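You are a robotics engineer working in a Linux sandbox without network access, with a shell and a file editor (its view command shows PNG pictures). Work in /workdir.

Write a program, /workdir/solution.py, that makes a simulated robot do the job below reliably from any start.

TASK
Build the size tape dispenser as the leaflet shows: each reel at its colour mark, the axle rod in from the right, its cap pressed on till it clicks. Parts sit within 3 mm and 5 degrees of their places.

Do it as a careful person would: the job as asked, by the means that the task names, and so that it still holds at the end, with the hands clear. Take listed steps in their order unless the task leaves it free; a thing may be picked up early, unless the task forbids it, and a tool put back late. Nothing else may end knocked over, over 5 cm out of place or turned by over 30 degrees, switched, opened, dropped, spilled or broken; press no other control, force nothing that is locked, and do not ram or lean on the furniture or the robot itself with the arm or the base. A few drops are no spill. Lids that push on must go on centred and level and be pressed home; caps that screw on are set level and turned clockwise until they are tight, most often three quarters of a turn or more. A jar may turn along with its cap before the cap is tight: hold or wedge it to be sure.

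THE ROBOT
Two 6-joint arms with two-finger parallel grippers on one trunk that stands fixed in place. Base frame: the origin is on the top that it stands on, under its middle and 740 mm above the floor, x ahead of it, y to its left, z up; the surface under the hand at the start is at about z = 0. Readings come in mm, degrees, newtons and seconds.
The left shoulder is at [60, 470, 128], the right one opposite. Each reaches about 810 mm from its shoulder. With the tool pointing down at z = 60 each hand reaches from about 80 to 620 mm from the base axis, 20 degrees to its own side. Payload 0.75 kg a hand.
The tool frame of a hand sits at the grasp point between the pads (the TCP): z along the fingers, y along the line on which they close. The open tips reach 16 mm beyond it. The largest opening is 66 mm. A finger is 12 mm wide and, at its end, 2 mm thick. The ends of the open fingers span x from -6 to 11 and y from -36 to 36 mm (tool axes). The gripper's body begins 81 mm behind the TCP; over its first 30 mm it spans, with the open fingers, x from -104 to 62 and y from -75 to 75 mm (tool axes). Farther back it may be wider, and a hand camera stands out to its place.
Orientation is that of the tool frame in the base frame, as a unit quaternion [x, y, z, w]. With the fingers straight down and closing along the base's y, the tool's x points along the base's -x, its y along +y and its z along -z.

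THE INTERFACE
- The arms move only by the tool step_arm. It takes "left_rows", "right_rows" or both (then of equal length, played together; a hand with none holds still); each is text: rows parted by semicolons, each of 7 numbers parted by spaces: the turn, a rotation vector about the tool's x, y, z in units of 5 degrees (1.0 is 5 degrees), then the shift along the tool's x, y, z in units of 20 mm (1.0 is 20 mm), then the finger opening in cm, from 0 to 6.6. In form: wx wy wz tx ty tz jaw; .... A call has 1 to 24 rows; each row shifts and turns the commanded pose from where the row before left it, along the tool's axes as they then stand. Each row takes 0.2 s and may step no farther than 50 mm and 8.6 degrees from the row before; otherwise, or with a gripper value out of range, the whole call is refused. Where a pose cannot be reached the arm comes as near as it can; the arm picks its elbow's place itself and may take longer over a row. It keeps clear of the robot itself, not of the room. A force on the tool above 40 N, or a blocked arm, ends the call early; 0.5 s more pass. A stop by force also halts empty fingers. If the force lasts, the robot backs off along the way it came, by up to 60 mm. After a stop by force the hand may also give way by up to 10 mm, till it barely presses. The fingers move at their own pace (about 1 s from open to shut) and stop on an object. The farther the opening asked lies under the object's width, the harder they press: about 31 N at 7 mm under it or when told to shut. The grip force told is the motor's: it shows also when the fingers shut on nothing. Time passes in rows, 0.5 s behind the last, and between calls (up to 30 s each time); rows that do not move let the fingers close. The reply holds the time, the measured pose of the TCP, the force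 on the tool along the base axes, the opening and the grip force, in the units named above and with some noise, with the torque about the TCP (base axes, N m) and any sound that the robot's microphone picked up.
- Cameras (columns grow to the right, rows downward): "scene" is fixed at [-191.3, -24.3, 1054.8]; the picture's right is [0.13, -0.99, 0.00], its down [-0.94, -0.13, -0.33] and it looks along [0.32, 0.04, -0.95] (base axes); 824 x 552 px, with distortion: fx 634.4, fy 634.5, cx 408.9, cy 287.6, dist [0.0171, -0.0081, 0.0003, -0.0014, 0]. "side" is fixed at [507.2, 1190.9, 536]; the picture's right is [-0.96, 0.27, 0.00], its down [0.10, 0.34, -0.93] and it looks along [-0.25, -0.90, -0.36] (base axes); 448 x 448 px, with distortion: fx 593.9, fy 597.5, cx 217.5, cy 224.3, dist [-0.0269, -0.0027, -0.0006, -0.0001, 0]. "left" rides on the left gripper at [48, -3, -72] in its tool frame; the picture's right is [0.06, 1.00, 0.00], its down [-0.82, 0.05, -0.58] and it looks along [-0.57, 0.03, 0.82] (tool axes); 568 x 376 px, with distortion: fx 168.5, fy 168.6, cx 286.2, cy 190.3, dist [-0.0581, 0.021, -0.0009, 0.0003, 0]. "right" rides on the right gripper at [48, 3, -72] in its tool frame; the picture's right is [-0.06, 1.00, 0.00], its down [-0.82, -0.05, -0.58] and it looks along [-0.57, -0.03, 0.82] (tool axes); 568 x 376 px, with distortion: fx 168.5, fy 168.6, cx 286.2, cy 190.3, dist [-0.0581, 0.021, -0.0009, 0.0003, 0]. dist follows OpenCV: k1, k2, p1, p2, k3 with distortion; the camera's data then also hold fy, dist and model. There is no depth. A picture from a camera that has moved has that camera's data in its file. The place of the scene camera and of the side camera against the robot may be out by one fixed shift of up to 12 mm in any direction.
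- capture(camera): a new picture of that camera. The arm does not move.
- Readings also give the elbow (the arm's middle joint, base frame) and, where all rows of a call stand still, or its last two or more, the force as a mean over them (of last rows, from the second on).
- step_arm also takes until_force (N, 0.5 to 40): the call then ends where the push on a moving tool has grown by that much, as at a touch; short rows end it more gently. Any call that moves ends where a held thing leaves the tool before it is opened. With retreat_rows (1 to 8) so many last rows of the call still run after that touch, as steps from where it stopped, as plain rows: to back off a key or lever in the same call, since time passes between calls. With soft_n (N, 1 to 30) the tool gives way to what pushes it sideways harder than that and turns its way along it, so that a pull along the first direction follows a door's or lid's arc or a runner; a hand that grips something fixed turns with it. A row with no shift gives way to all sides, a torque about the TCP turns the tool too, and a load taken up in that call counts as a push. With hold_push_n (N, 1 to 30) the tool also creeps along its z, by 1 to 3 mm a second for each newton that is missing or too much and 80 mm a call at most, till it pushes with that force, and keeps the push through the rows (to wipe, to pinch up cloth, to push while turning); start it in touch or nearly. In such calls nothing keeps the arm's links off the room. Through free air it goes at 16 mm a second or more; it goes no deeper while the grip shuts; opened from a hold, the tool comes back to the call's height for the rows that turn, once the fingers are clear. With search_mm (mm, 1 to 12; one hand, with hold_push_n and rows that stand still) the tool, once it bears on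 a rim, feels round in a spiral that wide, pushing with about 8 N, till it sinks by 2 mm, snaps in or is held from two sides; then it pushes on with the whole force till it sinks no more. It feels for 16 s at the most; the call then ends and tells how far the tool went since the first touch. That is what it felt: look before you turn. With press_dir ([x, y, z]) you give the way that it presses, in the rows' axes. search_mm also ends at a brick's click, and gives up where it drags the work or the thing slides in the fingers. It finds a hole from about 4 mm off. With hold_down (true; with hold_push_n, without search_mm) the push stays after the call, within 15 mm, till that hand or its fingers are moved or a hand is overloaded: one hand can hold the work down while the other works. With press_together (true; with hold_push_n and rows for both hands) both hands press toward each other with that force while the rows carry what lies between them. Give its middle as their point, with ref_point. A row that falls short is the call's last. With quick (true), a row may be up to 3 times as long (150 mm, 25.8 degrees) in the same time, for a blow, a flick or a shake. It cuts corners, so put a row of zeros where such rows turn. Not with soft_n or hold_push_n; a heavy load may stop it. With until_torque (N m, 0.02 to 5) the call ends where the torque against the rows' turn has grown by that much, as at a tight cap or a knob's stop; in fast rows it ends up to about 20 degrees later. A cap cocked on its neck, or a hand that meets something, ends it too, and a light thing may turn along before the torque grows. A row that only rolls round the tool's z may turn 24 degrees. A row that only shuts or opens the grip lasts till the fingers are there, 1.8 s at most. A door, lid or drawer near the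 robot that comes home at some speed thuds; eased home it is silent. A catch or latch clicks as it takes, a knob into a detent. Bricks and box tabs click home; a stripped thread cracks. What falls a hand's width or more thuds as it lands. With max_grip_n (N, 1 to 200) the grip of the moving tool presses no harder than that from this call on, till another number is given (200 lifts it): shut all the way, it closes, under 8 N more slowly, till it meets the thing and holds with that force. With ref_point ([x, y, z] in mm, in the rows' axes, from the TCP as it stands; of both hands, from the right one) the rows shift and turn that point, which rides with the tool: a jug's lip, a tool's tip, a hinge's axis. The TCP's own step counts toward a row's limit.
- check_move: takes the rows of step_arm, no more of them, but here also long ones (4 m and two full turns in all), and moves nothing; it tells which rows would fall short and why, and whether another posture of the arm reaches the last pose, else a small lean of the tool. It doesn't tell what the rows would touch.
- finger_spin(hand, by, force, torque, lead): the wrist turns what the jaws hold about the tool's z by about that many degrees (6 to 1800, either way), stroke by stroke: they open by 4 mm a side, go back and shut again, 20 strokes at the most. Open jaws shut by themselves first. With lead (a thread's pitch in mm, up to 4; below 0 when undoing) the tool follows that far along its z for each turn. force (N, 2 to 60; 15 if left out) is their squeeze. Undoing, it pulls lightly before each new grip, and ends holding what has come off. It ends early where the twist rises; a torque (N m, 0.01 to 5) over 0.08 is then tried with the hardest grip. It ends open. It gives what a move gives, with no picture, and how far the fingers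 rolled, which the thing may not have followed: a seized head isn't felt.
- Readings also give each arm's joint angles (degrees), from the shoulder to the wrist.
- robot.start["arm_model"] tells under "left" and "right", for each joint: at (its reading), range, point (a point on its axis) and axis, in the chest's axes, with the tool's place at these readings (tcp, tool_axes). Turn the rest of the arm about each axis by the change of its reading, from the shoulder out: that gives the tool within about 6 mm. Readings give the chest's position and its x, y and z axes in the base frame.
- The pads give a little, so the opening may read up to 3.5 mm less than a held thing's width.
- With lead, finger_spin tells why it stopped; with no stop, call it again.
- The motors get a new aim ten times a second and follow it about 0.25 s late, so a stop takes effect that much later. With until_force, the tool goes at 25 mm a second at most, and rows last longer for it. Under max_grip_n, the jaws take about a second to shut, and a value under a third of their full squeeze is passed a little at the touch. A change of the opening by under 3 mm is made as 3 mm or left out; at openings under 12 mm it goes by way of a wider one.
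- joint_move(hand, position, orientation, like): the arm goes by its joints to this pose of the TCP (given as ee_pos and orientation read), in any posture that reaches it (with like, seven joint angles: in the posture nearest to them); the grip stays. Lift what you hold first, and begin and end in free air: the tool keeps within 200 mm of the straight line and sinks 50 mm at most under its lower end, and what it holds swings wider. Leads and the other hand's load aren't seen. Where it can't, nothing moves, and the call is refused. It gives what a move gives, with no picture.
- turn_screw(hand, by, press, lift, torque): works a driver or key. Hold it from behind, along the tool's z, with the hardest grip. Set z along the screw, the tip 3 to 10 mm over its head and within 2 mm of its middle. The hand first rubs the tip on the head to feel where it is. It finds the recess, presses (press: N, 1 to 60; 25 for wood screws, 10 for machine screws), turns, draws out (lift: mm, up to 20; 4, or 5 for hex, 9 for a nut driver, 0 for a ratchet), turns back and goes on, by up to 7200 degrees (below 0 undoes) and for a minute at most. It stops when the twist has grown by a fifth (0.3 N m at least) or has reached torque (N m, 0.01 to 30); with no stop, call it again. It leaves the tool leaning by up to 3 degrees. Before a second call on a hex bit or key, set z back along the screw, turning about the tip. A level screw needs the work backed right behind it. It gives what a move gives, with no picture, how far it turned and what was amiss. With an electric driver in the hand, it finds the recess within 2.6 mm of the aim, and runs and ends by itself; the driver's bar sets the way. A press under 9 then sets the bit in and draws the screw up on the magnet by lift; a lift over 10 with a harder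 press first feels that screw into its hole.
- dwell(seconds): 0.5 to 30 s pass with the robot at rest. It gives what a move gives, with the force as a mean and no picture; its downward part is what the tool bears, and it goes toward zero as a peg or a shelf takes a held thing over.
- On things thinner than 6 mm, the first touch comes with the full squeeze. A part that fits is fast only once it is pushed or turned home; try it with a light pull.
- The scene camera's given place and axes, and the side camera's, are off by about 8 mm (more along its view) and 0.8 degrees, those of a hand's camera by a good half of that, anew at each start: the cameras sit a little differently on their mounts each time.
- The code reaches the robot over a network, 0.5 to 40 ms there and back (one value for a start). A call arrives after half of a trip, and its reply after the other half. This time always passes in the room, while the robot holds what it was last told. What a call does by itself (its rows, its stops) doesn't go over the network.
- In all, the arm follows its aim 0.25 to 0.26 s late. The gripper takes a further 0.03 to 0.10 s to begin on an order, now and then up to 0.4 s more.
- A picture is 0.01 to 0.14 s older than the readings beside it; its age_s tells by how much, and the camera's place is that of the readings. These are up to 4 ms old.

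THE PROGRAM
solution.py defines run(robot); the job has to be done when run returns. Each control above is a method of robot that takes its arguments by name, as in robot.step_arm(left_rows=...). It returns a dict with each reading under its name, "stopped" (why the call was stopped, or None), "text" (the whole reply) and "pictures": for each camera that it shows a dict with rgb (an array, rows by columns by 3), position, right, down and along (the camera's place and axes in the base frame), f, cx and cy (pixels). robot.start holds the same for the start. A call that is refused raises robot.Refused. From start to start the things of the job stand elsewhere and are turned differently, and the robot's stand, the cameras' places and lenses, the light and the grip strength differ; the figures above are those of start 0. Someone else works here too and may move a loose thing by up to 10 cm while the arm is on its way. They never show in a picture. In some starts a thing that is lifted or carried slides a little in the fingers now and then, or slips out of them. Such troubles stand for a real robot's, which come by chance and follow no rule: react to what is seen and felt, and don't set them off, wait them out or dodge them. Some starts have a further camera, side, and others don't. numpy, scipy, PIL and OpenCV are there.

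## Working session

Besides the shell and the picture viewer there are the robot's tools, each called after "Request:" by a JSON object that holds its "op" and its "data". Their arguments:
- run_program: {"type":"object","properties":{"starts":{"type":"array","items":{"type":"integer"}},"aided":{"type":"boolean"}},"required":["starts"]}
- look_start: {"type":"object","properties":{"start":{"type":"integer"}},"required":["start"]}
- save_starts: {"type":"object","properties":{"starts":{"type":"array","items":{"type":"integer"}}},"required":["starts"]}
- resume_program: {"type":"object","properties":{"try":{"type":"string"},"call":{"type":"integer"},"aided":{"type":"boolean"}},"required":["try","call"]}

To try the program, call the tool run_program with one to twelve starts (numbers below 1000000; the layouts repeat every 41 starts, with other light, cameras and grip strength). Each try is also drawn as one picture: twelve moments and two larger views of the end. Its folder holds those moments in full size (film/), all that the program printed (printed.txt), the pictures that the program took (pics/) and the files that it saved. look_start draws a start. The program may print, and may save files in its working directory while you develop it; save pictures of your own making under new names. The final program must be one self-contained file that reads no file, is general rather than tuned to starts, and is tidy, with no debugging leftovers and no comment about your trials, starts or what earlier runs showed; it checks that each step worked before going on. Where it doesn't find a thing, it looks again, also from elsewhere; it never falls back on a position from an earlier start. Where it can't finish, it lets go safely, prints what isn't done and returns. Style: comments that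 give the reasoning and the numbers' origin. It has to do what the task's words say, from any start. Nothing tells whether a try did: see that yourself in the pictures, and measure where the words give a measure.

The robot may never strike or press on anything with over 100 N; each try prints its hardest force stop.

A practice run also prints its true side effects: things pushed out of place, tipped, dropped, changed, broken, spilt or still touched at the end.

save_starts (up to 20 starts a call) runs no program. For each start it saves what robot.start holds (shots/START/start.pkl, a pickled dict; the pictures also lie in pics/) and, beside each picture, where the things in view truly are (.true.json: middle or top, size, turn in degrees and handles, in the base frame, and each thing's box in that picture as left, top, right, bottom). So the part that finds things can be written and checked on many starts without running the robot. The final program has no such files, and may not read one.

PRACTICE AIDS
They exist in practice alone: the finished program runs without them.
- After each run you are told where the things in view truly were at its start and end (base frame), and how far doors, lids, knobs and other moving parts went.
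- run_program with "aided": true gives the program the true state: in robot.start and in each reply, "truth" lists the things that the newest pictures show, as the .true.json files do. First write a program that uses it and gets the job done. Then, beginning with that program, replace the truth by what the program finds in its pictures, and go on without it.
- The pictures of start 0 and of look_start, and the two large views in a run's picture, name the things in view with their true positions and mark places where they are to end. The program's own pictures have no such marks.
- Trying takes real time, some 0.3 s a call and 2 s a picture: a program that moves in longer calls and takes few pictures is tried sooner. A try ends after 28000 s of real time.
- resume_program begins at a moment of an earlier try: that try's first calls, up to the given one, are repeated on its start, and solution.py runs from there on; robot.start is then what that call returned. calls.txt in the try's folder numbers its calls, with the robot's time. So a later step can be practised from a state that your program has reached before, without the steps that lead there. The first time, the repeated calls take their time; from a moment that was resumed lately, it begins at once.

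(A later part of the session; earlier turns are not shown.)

```bash
cd /workdir; ls; ls dev src; wc -l src/*; cat dev/build.sh; cat /tmp/sub.py; ls runs | tail -20
```

```text
__pycache__
dev
pics
runs
shots
solution.py
src
start0
v
dev:
arm1.py
build.sh
cal0.py
camposes.pkl
common.py
core.py
debug.py
drop.py
exp1.py
exp10.py
exp2.py
exp3.py
exp4.py
exp5.py
exp6.py
exp7.py
exp8.py
exp9.py
fin.py
final.py
fing.pkl
fing1.py
fing2.py
fing3.py
fing4.py
hist.py
layouts.py
lib0.py
mont.py
moves.py
off.py
old_shapes.py
old_vision.py
resume.sh
run1.py
run2.py
run3.py
segs0.pkl
slide.py
slide2.py
slide3.py
slide4.py
slide5.py
spots.py
spots2.py
spots3.py
stats.py
t.py
t2.py
t3.py
tune.py
tv.py

src:
10_geometry.py
20_vision.py
30_shapes.py
40_hand.py
50_arm.py
60_setup.py
70_bench.py
80_job.py
90_run.py
   131 src/10_geometry.py
   472 src/20_vision.py
   170 src/30_shapes.py
   100 src/40_hand.py
   217 src/50_arm.py
    71 src/60_setup.py
   496 src/70_bench.py
   563 src/80_job.py
   168 src/90_run.py
  2388 total
#!/bin/bash
# build.sh extra.py : sources + debugging + extra
cd /workdir; cat src/[1-9]*.py dev/debug.py ${1:+dev/$1} > solution.py; python -m py_compile solution.py && echo built
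def sub(f,a,b,n=1):
    s=open(f).read(); assert s.count(a)>=1,(f,a); assert n!=1 or s.count(a)==1,(f,a,s.count(a)); open(f,'w').write(s.replace(a,b))
def cut(f,a,b,new):
    s=open(f).read(); assert s.count(a)==1,(a,s.count(a)); i=s.index(a); j=s.index(b,i) if b else len(s); open(f,'w').write(s[:i]+new+s[j:])
G,V,S,H,A,U,B,J,R=['/workdir/src/'+x for x in('10_geometry.py','20_vision.py','30_shapes.py','40_hand.py','50_arm.py','60_setup.py','70_bench.py','80_job.py','90_run.py')]
034_start66
034_start67
034_start68
034_start69
035_start70
035_start71
035_start72
035_start73
035_start74
035_start75
035_start76
035_start77
036_start70
036_start71
036_start72
036_start73
036_start74
036_start75
036_start76
036_start77
```

```bash
cd /workdir; cat src/10_geometry.py src/20_vision.py
```

```text
from itertools import product

import cv2
import numpy as np
from scipy.optimize import least_squares, linear_sum_assignment
from scipy.spatial.transform import Rotation

# ---------------------------------------------------------------------------
# Poses (4 x 4, mm and degrees)
# ---------------------------------------------------------------------------

norm = np.linalg.norm
inv = np.linalg.inv


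def unit(v):
    v = np.asarray(v, float)
    return v / np.maximum(norm(v, axis=-1, keepdims=True), 1e-9)


def pose(position=(0, 0, 0), axes=None):
    T = np.eye(4)
    T[:3, 3] = position
    if axes is not None:
        T[:3, :3] = axes
    return T


def shift(x=0.0, y=0.0, z=0.0):
    return pose((x, y, z))


def turn(axis, degrees):
    return pose(axes=Rotation.from_euler(axis, degrees, degrees=True).as_matrix())


def step_pose(v):
    """The pose of a shift v[:3] and a rotation vector v[3:]."""
    return pose(v[:3], Rotation.from_rotvec(np.radians(v[3:6])).as_matrix())


def pose_step(T):
    """The inverse of step_pose."""
    return np.r_[T[:3, 3], np.degrees(Rotation.from_matrix(T[:3, :3]).as_rotvec())]


def apply(T, points):
    return np.asarray(points, float) @ T[:3, :3].T + T[:3, 3]


def yaw_of(T):
    return np.degrees(np.arctan2(T[1, 0], T[0, 0]))


def angle_between(a, b):
    return np.degrees(np.arccos(np.clip(unit(a) @ unit(b), -1, 1)))


def between(A, B, share):
    """The pose that lies this share of the straight way from A to B."""
    return A @ step_pose(share * pose_step(inv(A) @ B))


def level_pose(x, y, yaw):
    return shift(x, y) @ turn('z', yaw)


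def flattened(T):
    return level_pose(T[0, 3], T[1, 3], yaw_of(T))


def spun(T, toward):
    """T turned about its own y till its z points as nearly as can be toward a direction."""
    x, _, z = np.asarray(toward, float) @ T[:3, :3]
    return T @ turn('y', np.degrees(np.arctan2(x, z)))


UP = np.array([0.0, 0.0, 1.0])
# Fingers straight down, closing along y.
DOWN = pose(axes=np.diag([-1.0, 1.0, -1.0]))

# ---------------------------------------------------------------------------
# The arms' links, from robot.start['arm_model'] with all joints turned to zero.
# Joints: waist, shoulder, elbow, forearm roll, wrist pitch, wrist roll.
# ---------------------------------------------------------------------------

UPPER_ARM, FOREARM, HAND = np.array([59.55, 0.0, 300.0]), 300.0, 199.8
JOINT_LOW = np.array([-175, -104, 2, -175, -105, -175.0])
JOINT_HIGH = np.array([175, 70, 178, 175, 126, 175.0])


def joint_frames(shoulder, q):
    """The frames behind each joint, and the tool's last."""
    frames, T = [], pose(shoulder)
    links = (np.zeros(3), np.zeros(3), UPPER_ARM, np.zeros(3), (0, 0, FOREARM), np.zeros(3))
    for link, about_y, a in zip(links, (0, 1, 1, 0, 1, 0), np.radians(q)):
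        c, s = np.cos(a), np.sin(a)
        T = T @ pose(link, [[c, 0, s], [0, 1, 0], [-s, 0, c]] if about_y else [[c, -s, 0], [s, c, 0], [0, 0, 1]])
        frames.append(T)
    return frames + [T @ shift(z=HAND)]


def forward(shoulder, q):
    return joint_frames(shoulder, q)[-1]


def backward(shoulder, T, near=None):
    """Joint angles for a tool pose, with the elbow up; out of reach, the arm is straight.

    Of the wrist's two postures it takes the one nearer to the angles near, else the usual one.
    """
    wrist = T[:3, 3] - HAND * T[:3, 2] - shoulder
    upper, crook = norm(UPPER_ARM), np.arctan2(UPPER_ARM[0], UPPER_ARM[2])
    bend = np.arccos(np.clip((wrist @ wrist - upper ** 2 - FOREARM ** 2) / (2 * upper * FOREARM), -1, 1))
    lean = np.arctan2(norm(wrist[:2]), wrist[2]) - np.arctan2(FOREARM * np.sin(bend), upper + FOREARM * np.cos(bend))
    q = np.degrees([np.arctan2(wrist[1], wrist[0]), lean - crook, bend + crook])
    R = (turn('z', q[0]) @ turn('y', q[1] + q[2]))[:3, :3].T @ T[:3, :3]
    angles = np.degrees([np.arctan2(R[1, 2], R[0, 2]), np.arccos(np.clip(R[2, 2], -1, 1)),
                         np.arctan2(R[2, 1], -R[2, 0])])
    flipped = (angles * [1, -1, 1] + [0, 180, 0] + 720) % 360 - 180
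    if near is not None and norm(flipped - near[3:]) < norm(angles - near[3:]):
        angles = flipped
    return np.r_[q, angles]


def jacobian(shoulder, q):
    """How the TCP shifts (mm) and turns (degrees), in the room's axes, per degree of each joint."""
    frames = joint_frames(shoulder, q)
    axes = np.array([F[:3, 1 if about_y else 2] for F, about_y in zip(frames, (0, 1, 1, 0, 1, 0))])
    levers = np.array([frames[-1][:3, 3] - F[:3, 3] for F in frames[:6]])
    return np.c_[np.radians(np.cross(axes, levers)), axes].T


# ---------------------------------------------------------------------------
# Pictures and the fitting of shapes to their edges
# ---------------------------------------------------------------------------

# Colours (RGB) of the materials' upward faces as the hand cameras show them.
PAINT = dict(table=(165, 165, 150), walnut=(142, 90, 60), groove=(45, 25, 15),
             ply=(205, 172, 115), rack=(75, 76, 80), board=(165, 130, 86),
             red=(178, 53, 54), yellow=(228, 184, 59), green=(60, 127, 73),
             blue=(68, 93, 158), tape=(200, 195, 180), orange=(187, 91, 28),
             brass=(125, 89, 28), steel=(120, 118, 114), black=(34, 32, 32),
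             knob=(58, 56, 56), hole=(40, 30, 20))
MATERIALS = list(PAINT)
VAGUE = ('groove', 'hole', 'tape', 'steel')     # no colour to go by
# Brightness, red against green and yellow against blue. Brightness counts
# least, as shadows change it most.
OPPONENT = np.array([[1 / 6, 1 / 6, 1 / 6], [1.2, -1.2, 0], [0.45, 0.45, -0.9]], np.float32)
PAINT_FEATURES = np.array([PAINT[m] for m in MATERIALS], float) @ OPPONENT.T


def tint_of(rgb):
    rgb = np.log(np.asarray(rgb, np.float32) + 10)
    return np.stack([rgb.mean(-1), rgb[..., 0] - rgb[..., 1], rgb[..., 1] - rgb[..., 2]], -1)


class Picture:
    """One camera picture with its lens; T is the camera's pose (x right, y down, z along)."""

    def __init__(self, data):
        self.rgb = np.asarray(data['rgb'])
        self.height, self.width = self.rgb.shape[:2]
        self.focal = np.array([data['f'], data.get('fy', data['f'])], float)
        self.centre = np.array([data['cx'], data['cy']], float)
        self.dist = np.array(data.get('dist', np.zeros(5)), float)
        axes = np.c_[data['right'], data['down'], data['along']]
        self.T = pose(data['position'], Rotation.from_matrix(axes).as_matrix())
        self.features = cv2.GaussianBlur(self.rgb.astype(np.float32) @ OPPONENT.T, (0, 0), 0.6)
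        self.blind = np.zeros((self.height, self.width), bool)
        # A fit may move the camera by about sigma along and about the axes of pivot.
        self.pivot, self.sigma = self.T.copy(), np.zeros(6)
        self._tints = None

    def move(self, M):
        self.T, self.pivot = M @ self.T, M @ self.pivot

    def _distort(self, xy):
        k1, k2, p1, p2, k3 = self.dist
        x, y = xy[..., 0], xy[..., 1]
        r2 = np.minimum(x * x + y * y, 6.0)     # the polynomial holds inside the picture only
        gain = 1 + r2 * (k1 + r2 * (k2 + r2 * k3))
        return np.stack([x * gain + 2 * p1 * x * y + p2 * (r2 + 2 * x * x),
                         y * gain + p1 * (r2 + 2 * y * y) + 2 * p2 * x * y], -1)

    def pixels(self, local):
        """Pixels of points given in the camera's own axes."""
        xy = local[..., :2] / np.maximum(local[..., 2:], 1.0)
        return self._distort(xy) * self.focal + self.centre

    def project(self, points):
        return self.pixels(apply(inv(self.T), points))

    def rays(self, uv):
        """Unit directions of the rays through pixels, in the room's axes."""
        want = (np.asarray(uv, float) - self.centre) / self.focal
        xy = want.copy()
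        for _ in range(12):
            xy += 0.8 * (want - self._distort(xy))
        return unit(np.concatenate([xy, np.ones_like(xy[..., :1])], -1)) @ self.T[:3, :3].T

    def on_level(self, uv, z):
        """Where the rays through pixels meet the level plane at height z."""
        d = self.rays(uv)
        return self.T[:3, 3] + d * (z - self.T[2, 3]) / np.minimum(d[..., 2:], -1e-6)

    def sample(self, uv, image=None):
        """Values between the pixels; uv is rows x columns x 2."""
        uv = uv.astype(np.float32)
        return cv2.remap(self.features if image is None else image, uv[..., 0], uv[..., 1],
                         cv2.INTER_LINEAR, borderMode=cv2.BORDER_REPLICATE)

    def shows(self, uv, margin=3):
        """Which pixels lie inside the picture and not behind the hand's own fingers."""
        u, v = uv[..., 0], uv[..., 1]
        inside = (u > margin) & (u < self.width - 1 - margin) & (v > margin) & (v < self.height - 1 - margin)
        return inside & ~self.blind[np.where(inside, v, 0).astype(int), np.where(inside, u, 0).astype(int)]

    def tints(self):
        """Log brightness and log colour ratios, balanced so that the grey table has its usual colour."""
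        if self._tints is None:
            tints, table = tint_of(cv2.GaussianBlur(self.rgb, (0, 0), 0.8)), tint_of(PAINT['table'])
            grid = np.stack(np.meshgrid(np.arange(0, 480, 12), np.arange(-480, 481, 12), [0]), -1).reshape(-1, 3)
            grid = grid[(grid - self.T[:3, 3]) @ self.T[:3, 2] > 20]
            uv = self.project(grid)
            u, v = uv[self.shows(uv)].astype(int).T
            grey = tints[v, u]
            grey = grey[(norm(grey[:, 1:] - table[1:], axis=1) < 0.22) & (grey[:, 0] > table[0] - 0.6)]
            self._tints = tints + (table - np.median(grey, 0) if len(grey) > 40 else 0)
        return self._tints


class Shape:
    """A rigid shape of boxes and cylinders, with sample points along their edges."""

    def __init__(self):
        self.boxes, self.rounds = [], []
        self.points, self.tangents = np.zeros((0, 3)), np.zeros((0, 3))

    def line(self, a, b, spacing=3.0):
        a, b = np.array(a, float), np.array(b, float)
        n = max(1, int(round(norm(b - a) / spacing)))
        self.points = np.r_[self.points, a + (b - a) * ((np.arange(n) + 0.5) / n)[:, None]]
        self.tangents = np.r_[self.tangents, np.tile(unit(b - a), (n, 1))]

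    def box(self, xs, ys, zs, material, spacing=3.0):
        """A box between the given bounds; without a spacing it only hides what is behind it."""
        self.boxes.append((np.array([xs, ys, zs], float).T, MATERIALS.index(material)))
        if spacing:
            for i in (0, 1):
                for j in (0, 1):
                    self.line((xs[0], ys[i], zs[j]), (xs[1], ys[i], zs[j]), spacing)
                    self.line((xs[i], ys[0], zs[j]), (xs[i], ys[1], zs[j]), spacing)
                    self.line((xs[i], ys[j], zs[0]), (xs[i], ys[j], zs[1]), spacing)
        return self

    def round(self, radius, ys, material, x=0.0, z=0.0, spacing=2.0):
        """A cylinder along y through (x, z)."""
        self.rounds.append((radius, np.array(ys, float), np.array([x, 0, z], float),
                            MATERIALS.index(material), spacing))
        if spacing:
            a = np.linspace(0, 2 * np.pi, max(12, int(2 * np.pi * radius / spacing)), endpoint=False)
            for y in ys if abs(ys[1] - ys[0]) > 0.2 else ys[:1]:
                self.points = np.r_[self.points, np.c_[x + radius * np.cos(a), 0 * a + y, z + radius * np.sin(a)]]
                self.tangents = np.r_[self.tangents, np.c_[-np.sin(a), 0 * a, np.cos(a)]]
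        return self

    def join(self, other, offset):
        """Adds the solids of another shape, shifted by offset."""
        self.points = np.r_[self.points, other.points + offset]
        self.boxes += [(bounds + offset, material) for bounds, material in other.boxes]
        self.rounds += [(radius, ys + offset[1], middle + offset * [1, 0, 1], material, None)
                        for radius, ys, middle, material, _ in other.rounds]

    def edges(self, eye):
        """The edge samples, with the cylinders' outlines as seen from eye."""
        points, tangents = [self.points], [self.tangents]
        for radius, ys, middle, _, spacing in self.rounds:
            n = int((ys[1] - ys[0]) / spacing) if spacing else 0
            to_eye = (eye - middle)[[0, 2]]
            if n == 0 or norm(to_eye) < 1.05 * radius:
                continue
            y = ys[0] + (ys[1] - ys[0]) * (np.arange(n) + 0.5) / n
            for side in (-1, 1):
                a = np.arctan2(to_eye[1], to_eye[0]) + side * np.arccos(radius / norm(to_eye))
                points.append(middle + np.c_[0 * y + radius * np.cos(a), y, 0 * y + radius * np.sin(a)])
                tangents.append(np.tile([0.0, 1.0, 0.0], (n, 1)))
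        return np.concatenate(points), np.concatenate(tangents)

    def cast(self, eye, rays):
        """Distance, material and surface normal of the first hit of each ray."""
        rays = np.where(np.abs(rays) < 1e-9, 1e-9, rays)
        depth, paint, normal = np.full(len(rays), np.inf), np.zeros(len(rays), int), np.zeros((len(rays), 3))
        for bounds, material in self.boxes:
            t = (bounds[:, None, :] - eye) / rays
            enter = t.min(0)
            near = enter.max(1)
            hit = np.flatnonzero((near < t.max(0).min(1)) & (near > 0) & (near < depth))
            axis = enter[hit].argmax(1)
            depth[hit], paint[hit], normal[hit] = near[hit], material, 0
            normal[hit, axis] = -np.sign(rays[hit, axis])
        for radius, ys, middle, material, _ in self.rounds:
            o, d = (eye - middle)[[0, 2]], rays[:, [0, 2]]
            a, b = (d * d).sum(1), d @ o
            square = b * b - a * (o @ o - radius ** 2)
            root = np.sqrt(np.maximum(square, 0))
            t = (ys[:, None] - eye[1]) / rays[:, 1]
            side, end = (-b - root) / a, t.min(0)
            near = np.maximum(side, end)
            hit = np.flatnonzero((square > 0) & (near < np.minimum((-b + root) / a, t.max(0)))
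                                 & (near > 0) & (near < depth))
            depth[hit], paint[hit] = near[hit], material
            outward = (eye - middle + rays[hit] * near[hit, None]) * [1, 0, 1] / radius
            normal[hit] = np.where((side > end)[hit, None], outward, -np.sign(rays[hit]) * [0, 1, 0])
        return depth, paint, normal

    def distance(self, points, enough):
        """How far each point lies outside the shape; beyond enough, only roughly."""
        if len(self.points):
            rough = np.maximum(self.points.min(0) - points, points - self.points.max(0)).max(1)
            if rough.min() > enough:
                return rough
        gaps = [np.maximum(bounds[0] - points, points - bounds[1]) for bounds, _ in self.boxes]
        gaps += [np.c_[norm((points - middle)[:, [0, 2]], axis=1) - radius,
                       np.maximum(ys[0] - points[:, 1], points[:, 1] - ys[1])] for radius, ys, middle, _, _ in self.rounds]
        return np.min([norm(np.maximum(g, 0), axis=1) + np.minimum(g.max(1), 0) for g in gaps], 0)


class Body:
    """A shape at a pose, for one fit.

    sigma: how far it may be off, along and about its own axes (0: not at all).
    on: a body that it sits in, or a picture whose hand holds it; it moves with that.
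    used: False if it only hides other things.
    """

    def __init__(self, shape, T, sigma=(0,) * 6, on=None, used=True):
        self.shape, self.T, self.sigma = shape, T.copy(), np.array(sigma, float)
        self.on, self.used = on, used
        self.seen, self.match, self.exact = 0, 0.0, 0.0

    @property
    def pivot(self):
        return self.T

    def move(self, M):
        self.T = M @ self.T


def look_through(pic, bodies, uv, ground):
    """Distance and expected colour of what the pixels uv show."""
    eye, rays = pic.T[:3, 3], pic.rays(uv)
    depth = np.full(len(uv), 1e4)
    paint, normal = np.full(len(uv), MATERIALS.index(ground)), np.tile([0.0, 0.0, 1.0], (len(uv), 1))
    for body in bodies:
        d, m, n = body.shape.cast(apply(inv(body.T), eye), rays @ body.T[:3, :3])
        hit = d < depth
        depth[hit], paint[hit], normal[hit] = d[hit], m[hit], n[hit] @ body.T[:3, :3].T
    # The light comes from above: upright faces show about half as bright.
    shade = 0.55 + 0.45 * np.clip(normal[:, 2], -0.3, 1)
    return depth, PAINT_FEATURES[paint] * shade[:, None]


def visible_edges(pic, bodies, ground):
    """The edge samples in view: owner, point, pixel normal and expected colour step."""
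    eye = pic.T[:3, 3]
    owner, points, tangents = [], [], []
    for i, body in enumerate(bodies):
        if body.used:
            p, t = body.shape.edges(apply(inv(body.T), eye))
            owner.append(np.full(len(p), i))
            points.append(apply(body.T, p))
            tangents.append(t @ body.T[:3, :3].T)
    owner, points, tangents = map(np.concatenate, (owner, points, tangents))
    uv = pic.project(points)
    along = pic.project(points + tangents) - uv
    keep = pic.shows(uv) & ((points - eye) @ pic.T[:3, 2] > 15)
    # An edge seen end on says little; of samples that crowd in one place, one is enough.
    keep &= norm(np.cross(tangents, unit(points - eye)), axis=1) > 0.2
    owner, points, uv, along = owner[keep], points[keep], uv[keep], unit(along[keep])
    across = np.c_[-along[:, 1], along[:, 0]]
    across *= np.where(across @ [0.8, 0.6] < 0, -1, 1)[:, None]
    offsets = np.array([-0.15, 0.15, -1.3, 1.3])
    depth, colour = look_through(pic, bodies, (uv + offsets[:, None, None] * across).reshape(-1, 2), ground)
    depth, colour = depth.reshape(4, -1), colour.reshape(4, -1, 3)
    step, wide_step = colour[1] - colour[0], colour[3] - colour[2]
    size = norm(step, axis=1)
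    keep = (depth[:2].min(0) > norm(points - eye, axis=1) - 3.5) & (size > 12)
    # Where a second edge runs within the blur, the two cannot be told apart.
    keep &= norm(wide_step - step, axis=1) < 0.6 * size
    cell = np.c_[np.floor(uv / 2), np.round(across * 1.2)][keep]
    index = np.flatnonzero(keep)[np.unique(cell, axis=0, return_index=True)[1]]
    return owner[index], points[index], across[index], step[index]


def edge_strength(pic, uv, across, step, reach):
    """How well the picture shows the expected colour step, every half pixel across each edge."""
    offsets = np.arange(-reach - 1.5, reach + 1.6, 0.5)
    line = uv[:, None] + offsets[None, :, None] * across[:, None]
    along = np.c_[across[:, 1], -across[:, 0]][:, None]
    profile = (pic.sample(line - along) + pic.sample(line) + pic.sample(line + along)) / 3
    change = profile[:, 4:] - profile[:, :-4]
    # Steps count in proportion to the brightness about them, so shadows do no harm.
    light = 95 / (15 + profile[..., 0].max(1))
    strength = np.einsum('nkc,nc->nk', change, unit(step)) * (light / np.sqrt(45 * norm(step, axis=1)))[:, None]
    return offsets[2:-2], np.where(pic.shows(line[:, 2:-2], 1), strength, 0)


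def nearest_edges(pic, uv, across, step, reach):
    """For each sample the offset (pixels) of the likeliest edge and its weight (0: none)."""
    offsets, strength = edge_strength(pic, uv, across, step, reach)
    middle = strength[:, 1:-1]
    peak = (middle >= strength[:, :-2]) & (middle > strength[:, 2:]) & (middle > 0.1)
    merit = np.where(peak, np.sqrt(np.clip(middle, 0, 0.8)) * np.exp(-0.5 * (offsets[1:-1] / reach) ** 2), 0)
    k, n = merit.argmax(1) + 1, np.arange(len(uv))
    a, b, c = strength[n, k - 1], strength[n, k], strength[n, k + 1]
    offset = offsets[k] + 0.25 * (a - c) / np.minimum(a - 2 * b + c, -1e-6) * (merit.max(1) > 0)
    return offset, np.where(merit.max(1) > 0, np.clip(b / 0.4, 0, 1), 0)


def twist(points, T):
    """How points move (n x 3 x 6) with small steps (mm, degrees) along and about the axes of T."""
    axes = T[:3, :3].T
    turning = np.radians(np.cross(axes[None], (points - T[:3, 3])[:, None]))
    return np.concatenate([np.broadcast_to(axes, turning.shape), turning], 1).transpose(0, 2, 1)


def move_all(things, steps):
    """Moves each picture and body by its own step and by that of what carries it."""
    moves = [t.pivot @ step_pose(step) @ inv(t.pivot) for t, step in zip(things, steps)]
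    for thing, move in zip(things, moves):
        carrier = getattr(thing, 'on', None)
        thing.move(moves[things.index(carrier)] @ move if carrier in things else move)


def fit(pictures, bodies, reaches=(6, 4, 2.5, 1.5), ground='table'):
    """Moves the cameras and the bodies till the bodies' edges lie on those of the pictures.

    Each pass looks for edges within its reach (pixels). Afterwards each body tells how
    many of its samples were in view (seen), what share was found (match), what share
    within half a pixel (exact) and how sure its pose is (covariance).
    """
    things = pictures + bodies
    sigma = np.concatenate([t.sigma for t in things])
    free = sigma > 0
    total = np.zeros(len(sigma))
    for reach in reaches:
        parts = []
        for pic in pictures:
            owner, points, across, step = visible_edges(pic, bodies, ground)
            if len(owner) == 0:
                continue
            uv = pic.project(points)
            slope = np.stack([((pic.project(points + 0.1 * e) - uv) * across).sum(1) * 10 for e in np.eye(3)], 1)
            J = np.zeros((len(uv), len(things), 6))
            J[:, things.index(pic)] = -np.einsum('nc,ncd->nd', slope, twist(points, pic.pivot))
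            for i, body in enumerate(bodies):
                mine = owner == i
                for moved in (body, body.on):
                    if moved in things:
                        J[mine, things.index(moved)] += np.einsum('nc,ncd->nd', slope[mine],
                                                                  twist(points[mine], moved.pivot))
            # The shapes are true to about 0.3 mm, which near the lens is more than a pixel.
            scale = np.hypot(1, 0.3 * norm(slope, axis=1))
            offset, weight = nearest_edges(pic, uv, across, step, reach + 0.5)
            parts.append((owner, J.reshape(len(uv), -1)[:, free] / scale[:, None], offset / scale, weight))
        if not parts:
            break
        owner, J, offset, weight = map(np.concatenate, zip(*parts))
        x = np.zeros(free.sum())
        # Neighbouring samples err alike, so each counts as if it were 1.2 pixels unsure.
        for width in reach * np.array([1.0, 0.6, 0.4, 0.3, 0.3, 0.3]):
            w = weight / (1 + ((offset - J @ x) / max(width, 0.5)) ** 2) ** 2 / 1.2 ** 2
            H = (J.T * w) @ J + np.diag(sigma[free] ** -2.0)
            x = np.linalg.solve(H, (J.T * w) @ offset - total[free] / sigma[free] ** 2)
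        change, covariance = np.zeros(len(sigma)), np.zeros((len(sigma), len(sigma)))
        change[free], covariance[np.ix_(free, free)] = x, inv(H)
        total += change
        move_all(things, change.reshape(-1, 6))
        for i, thing in enumerate(things):
            thing.covariance = covariance[6 * i:6 * i + 6, 6 * i:6 * i + 6]
        left = np.where(weight > 0.3, np.abs(offset - J @ x), np.inf)
        for i, body in enumerate(bodies):
            body.seen = int((owner == i).sum())
            body.match, body.exact = ((left[owner == i] < limit).sum() / max(body.seen, 1) for limit in (0.9, 0.45))


def search(pic, bodies, ground='table', tries=2500):
    """Brings the camera and the first body near their fit from far off: random trial poses,
    narrowed down on ever sharper copies of the picture. Bodies that sit in the first go along."""
    main = bodies[0]
    riders = [i for i, b in enumerate(bodies) if b is main or b.on is main]
    owner, points, across, step = visible_edges(pic, bodies, ground)
    random = np.random.default_rng(0)
    index = random.permutation(np.flatnonzero(np.isin(owner, riders)))[:260]
    if len(index) < 6:
        return
    points, across, step = points[index], across[index], step[index]
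    sigma = np.r_[pic.sigma * (main.on is not pic), main.sigma]

    def moves(trials, T):
        M = np.tile(np.eye(4), (len(trials), 1, 1))
        M[:, :3, :3], M[:, :3, 3] = Rotation.from_rotvec(np.radians(trials[:, 3:])).as_matrix(), trials[:, :3]
        return T @ M @ inv(T)

    def project(trials):
        M = inv(moves(trials[:, :6], pic.pivot) @ pic.T) @ moves(trials[:, 6:], main.T)
        return pic.pixels(points @ M[:, :3, :3].transpose(0, 2, 1) + M[:, None, :3, 3])

    trials = np.r_[np.zeros((1, 12)), 1.2 * random.normal(size=(tries, 12))] * (sigma > 0)
    # The blur matches the spacing of the trials, in pixels.
    scatter = np.median(norm(project(trials[1:200] * sigma) - pic.project(points), axis=2))
    for width in (0.45, 0.25, 0.14, 0.08, 0.04):
        blur = float(np.clip(0.45 * width * scatter, 0.8, 4.0))
        image = cv2.GaussianBlur(pic.features, (0, 0), blur)
        uv = project(trials * sigma)
        low, high = pic.sample(uv - 1.2 * blur * across, image), pic.sample(uv + 1.2 * blur * across, image)
        light = 95 / (15 + np.maximum(low[..., 0], high[..., 0]))
        strength = ((high - low) * unit(step)).sum(2) * light / np.sqrt(45 * norm(step, axis=1))
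        score = np.where(pic.shows(uv, 1), np.clip(strength, -0.2, 0.6), 0.05).mean(1) - 0.001 * (trials ** 2).sum(1)
        best = trials[np.argsort(-score)[:40]]
        trials = np.r_[best, np.repeat(best, tries // 80, 0)]
        trials[40:] += 0.6 * width * random.normal(size=trials[40:].shape) * (sigma > 0)
    steps = np.zeros((1 + len(bodies), 6))
    steps[:2] = (best[0] * sigma).reshape(2, 6)
    move_all([pic] + bodies, steps)


def likeness(tints, material):
    """From 0 to 1: how much tints look like the material, lit or in shade."""
    paint = tint_of(PAINT[material])
    off = tints - paint
    bright = np.maximum(np.maximum(off[..., 0] - 0.2, -0.7 - off[..., 0]), 0) / 0.2
    # Strong colours fade or deepen with the light far more than their hue changes.
    depth, hue = norm(paint[1:]), unit(paint[1:] + 1e-3)
    along = off[..., 1:] @ hue / (0.08 + 0.27 * depth)
    aside = off[..., 1:] @ np.array([-hue[1], hue[0]]) / (0.07 + 0.07 * depth)
    return np.exp(-0.5 * (bright ** 2 + along ** 2 + aside ** 2)).astype(np.float32)


# Greys are everywhere, so a grey thing is known by being darker or brighter than its ground: the
# most that it is wide (mm), which of the two, and by how much in log brightness.
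GREYS = dict(steel=(14, cv2.MORPH_BLACKHAT, 0.3), knob=(32, cv2.MORPH_BLACKHAT, 0.7), tape=(32, cv2.MORPH_TOPHAT, 0.2))


def standing_out(tints, material, cell):
    width, operation, step = GREYS[material]
    lead = cv2.morphologyEx(tints[..., 0] + 0.5 * tints[..., 1], operation, np.ones((int(width / cell) | 1,) * 2))
    lead = cv2.morphologyEx(lead, cv2.MORPH_CLOSE, np.ones((3, 3)))     # bridges a highlight or the lettering
    return np.clip(lead / step, 0, 1) * np.exp(-0.5 * (norm(tints[..., 1:], axis=-1) / 0.5) ** 4)


def spot(pic, shape, T, level, radius, yaws=(0,), cell=2.0, most=3):
    """Looks for a shape within radius of the pose T, turned about the upright by any of yaws.

    The picture is flattened onto the plane at height level and compared with the shape's
    colours, which also have to end at its outline. Gives the best few as (score, pose).
    """
    extent = int(norm(shape.points, axis=1).max() * 1.25 / cell) + 6
    span = extent + int(radius / cell)
    steps = np.arange(-span, span + 1) * cell
    ground = np.stack(np.meshgrid(T[0, 3] + steps, T[1, 3] + steps, [level], indexing='ij'), -1)[:, :, 0]
    eye, uv = pic.T[:3, 3], pic.project(ground)
    shown = (pic.shows(uv, 1) & ((ground - eye) @ pic.T[:3, 2] > 20)).astype(np.float32)
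    tints = pic.sample(uv, pic.tints())
    middle = slice(span - extent, span + extent + 1)
    rays = unit(ground[middle, middle] - eye).reshape(-1, 3)
    maps, scores, poses = {}, [], []

    def total(image, mask):
        return cv2.matchTemplate(image, mask.astype(np.float32), cv2.TM_CCORR)

    for yaw in yaws:
        poses.append(pose(T[:3, 3], (turn('z', yaw) @ T)[:3, :3]))
        depth, paint, _ = shape.cast(apply(inv(poses[-1]), eye), rays @ poses[-1][:3, :3])
        paint = np.where(np.isfinite(depth), paint, -1).reshape(2 * extent + 1, -1)
        # Steel and tape count only where little else shows: on the rod, and on a reel seen edge on.
        # Any edge's shadow looks like the steel, so the knob has to count as much as all of that.
        masks = {m: (paint == i) * (4 if m == 'knob' else 1) for i, m in enumerate(MATERIALS) if (paint == i).any()
                 and (m not in VAGUE or m in GREYS and (paint == i).sum() > 0.5 * (paint >= 0).sum())}
        if not masks:
            return []
        for m in masks:
            if m not in maps:
                maps[m] = (standing_out(tints, m, cell) if m in GREYS else likeness(tints, m)) * shown
        inner, main = sum(masks.values()), max(masks, key=lambda m: np.count_nonzero(masks[m]))
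        away = cv2.distanceTransform((paint < 0).astype(np.uint8), cv2.DIST_L2, 3) * cell
        rim = (away > 3) & (away < 12)
        # What is out of view counts for nothing, but at least half has to be in view.
        inside = sum(total(maps[m], mask) for m, mask in masks.items())
        inside /= np.maximum(total(shown, inner), 0.5 * inner.sum()) + 0.1 * inner.sum()
        outside = total(maps[main], rim) / np.maximum(total(shown, rim), 0.3 * rim.sum())
        scores.append(inside - outside)
    turned, score = np.argmax(scores, 0), np.max(scores, 0)
    x, y = np.meshgrid(*[steps[extent:len(steps) - extent]] * 2, indexing='ij')
    score[np.hypot(x, y) > radius + cell] = -1
    found = []
    for _ in range(most):
        k = np.unravel_index(score.argmax(), score.shape)
        if score[k] > 0.1:
            found.append((float(score[k]), shift(x[k], y[k]) @ poses[turned[k]]))
        score[np.hypot(x - x[k], y - y[k]) < 22] = -1
    return found
```

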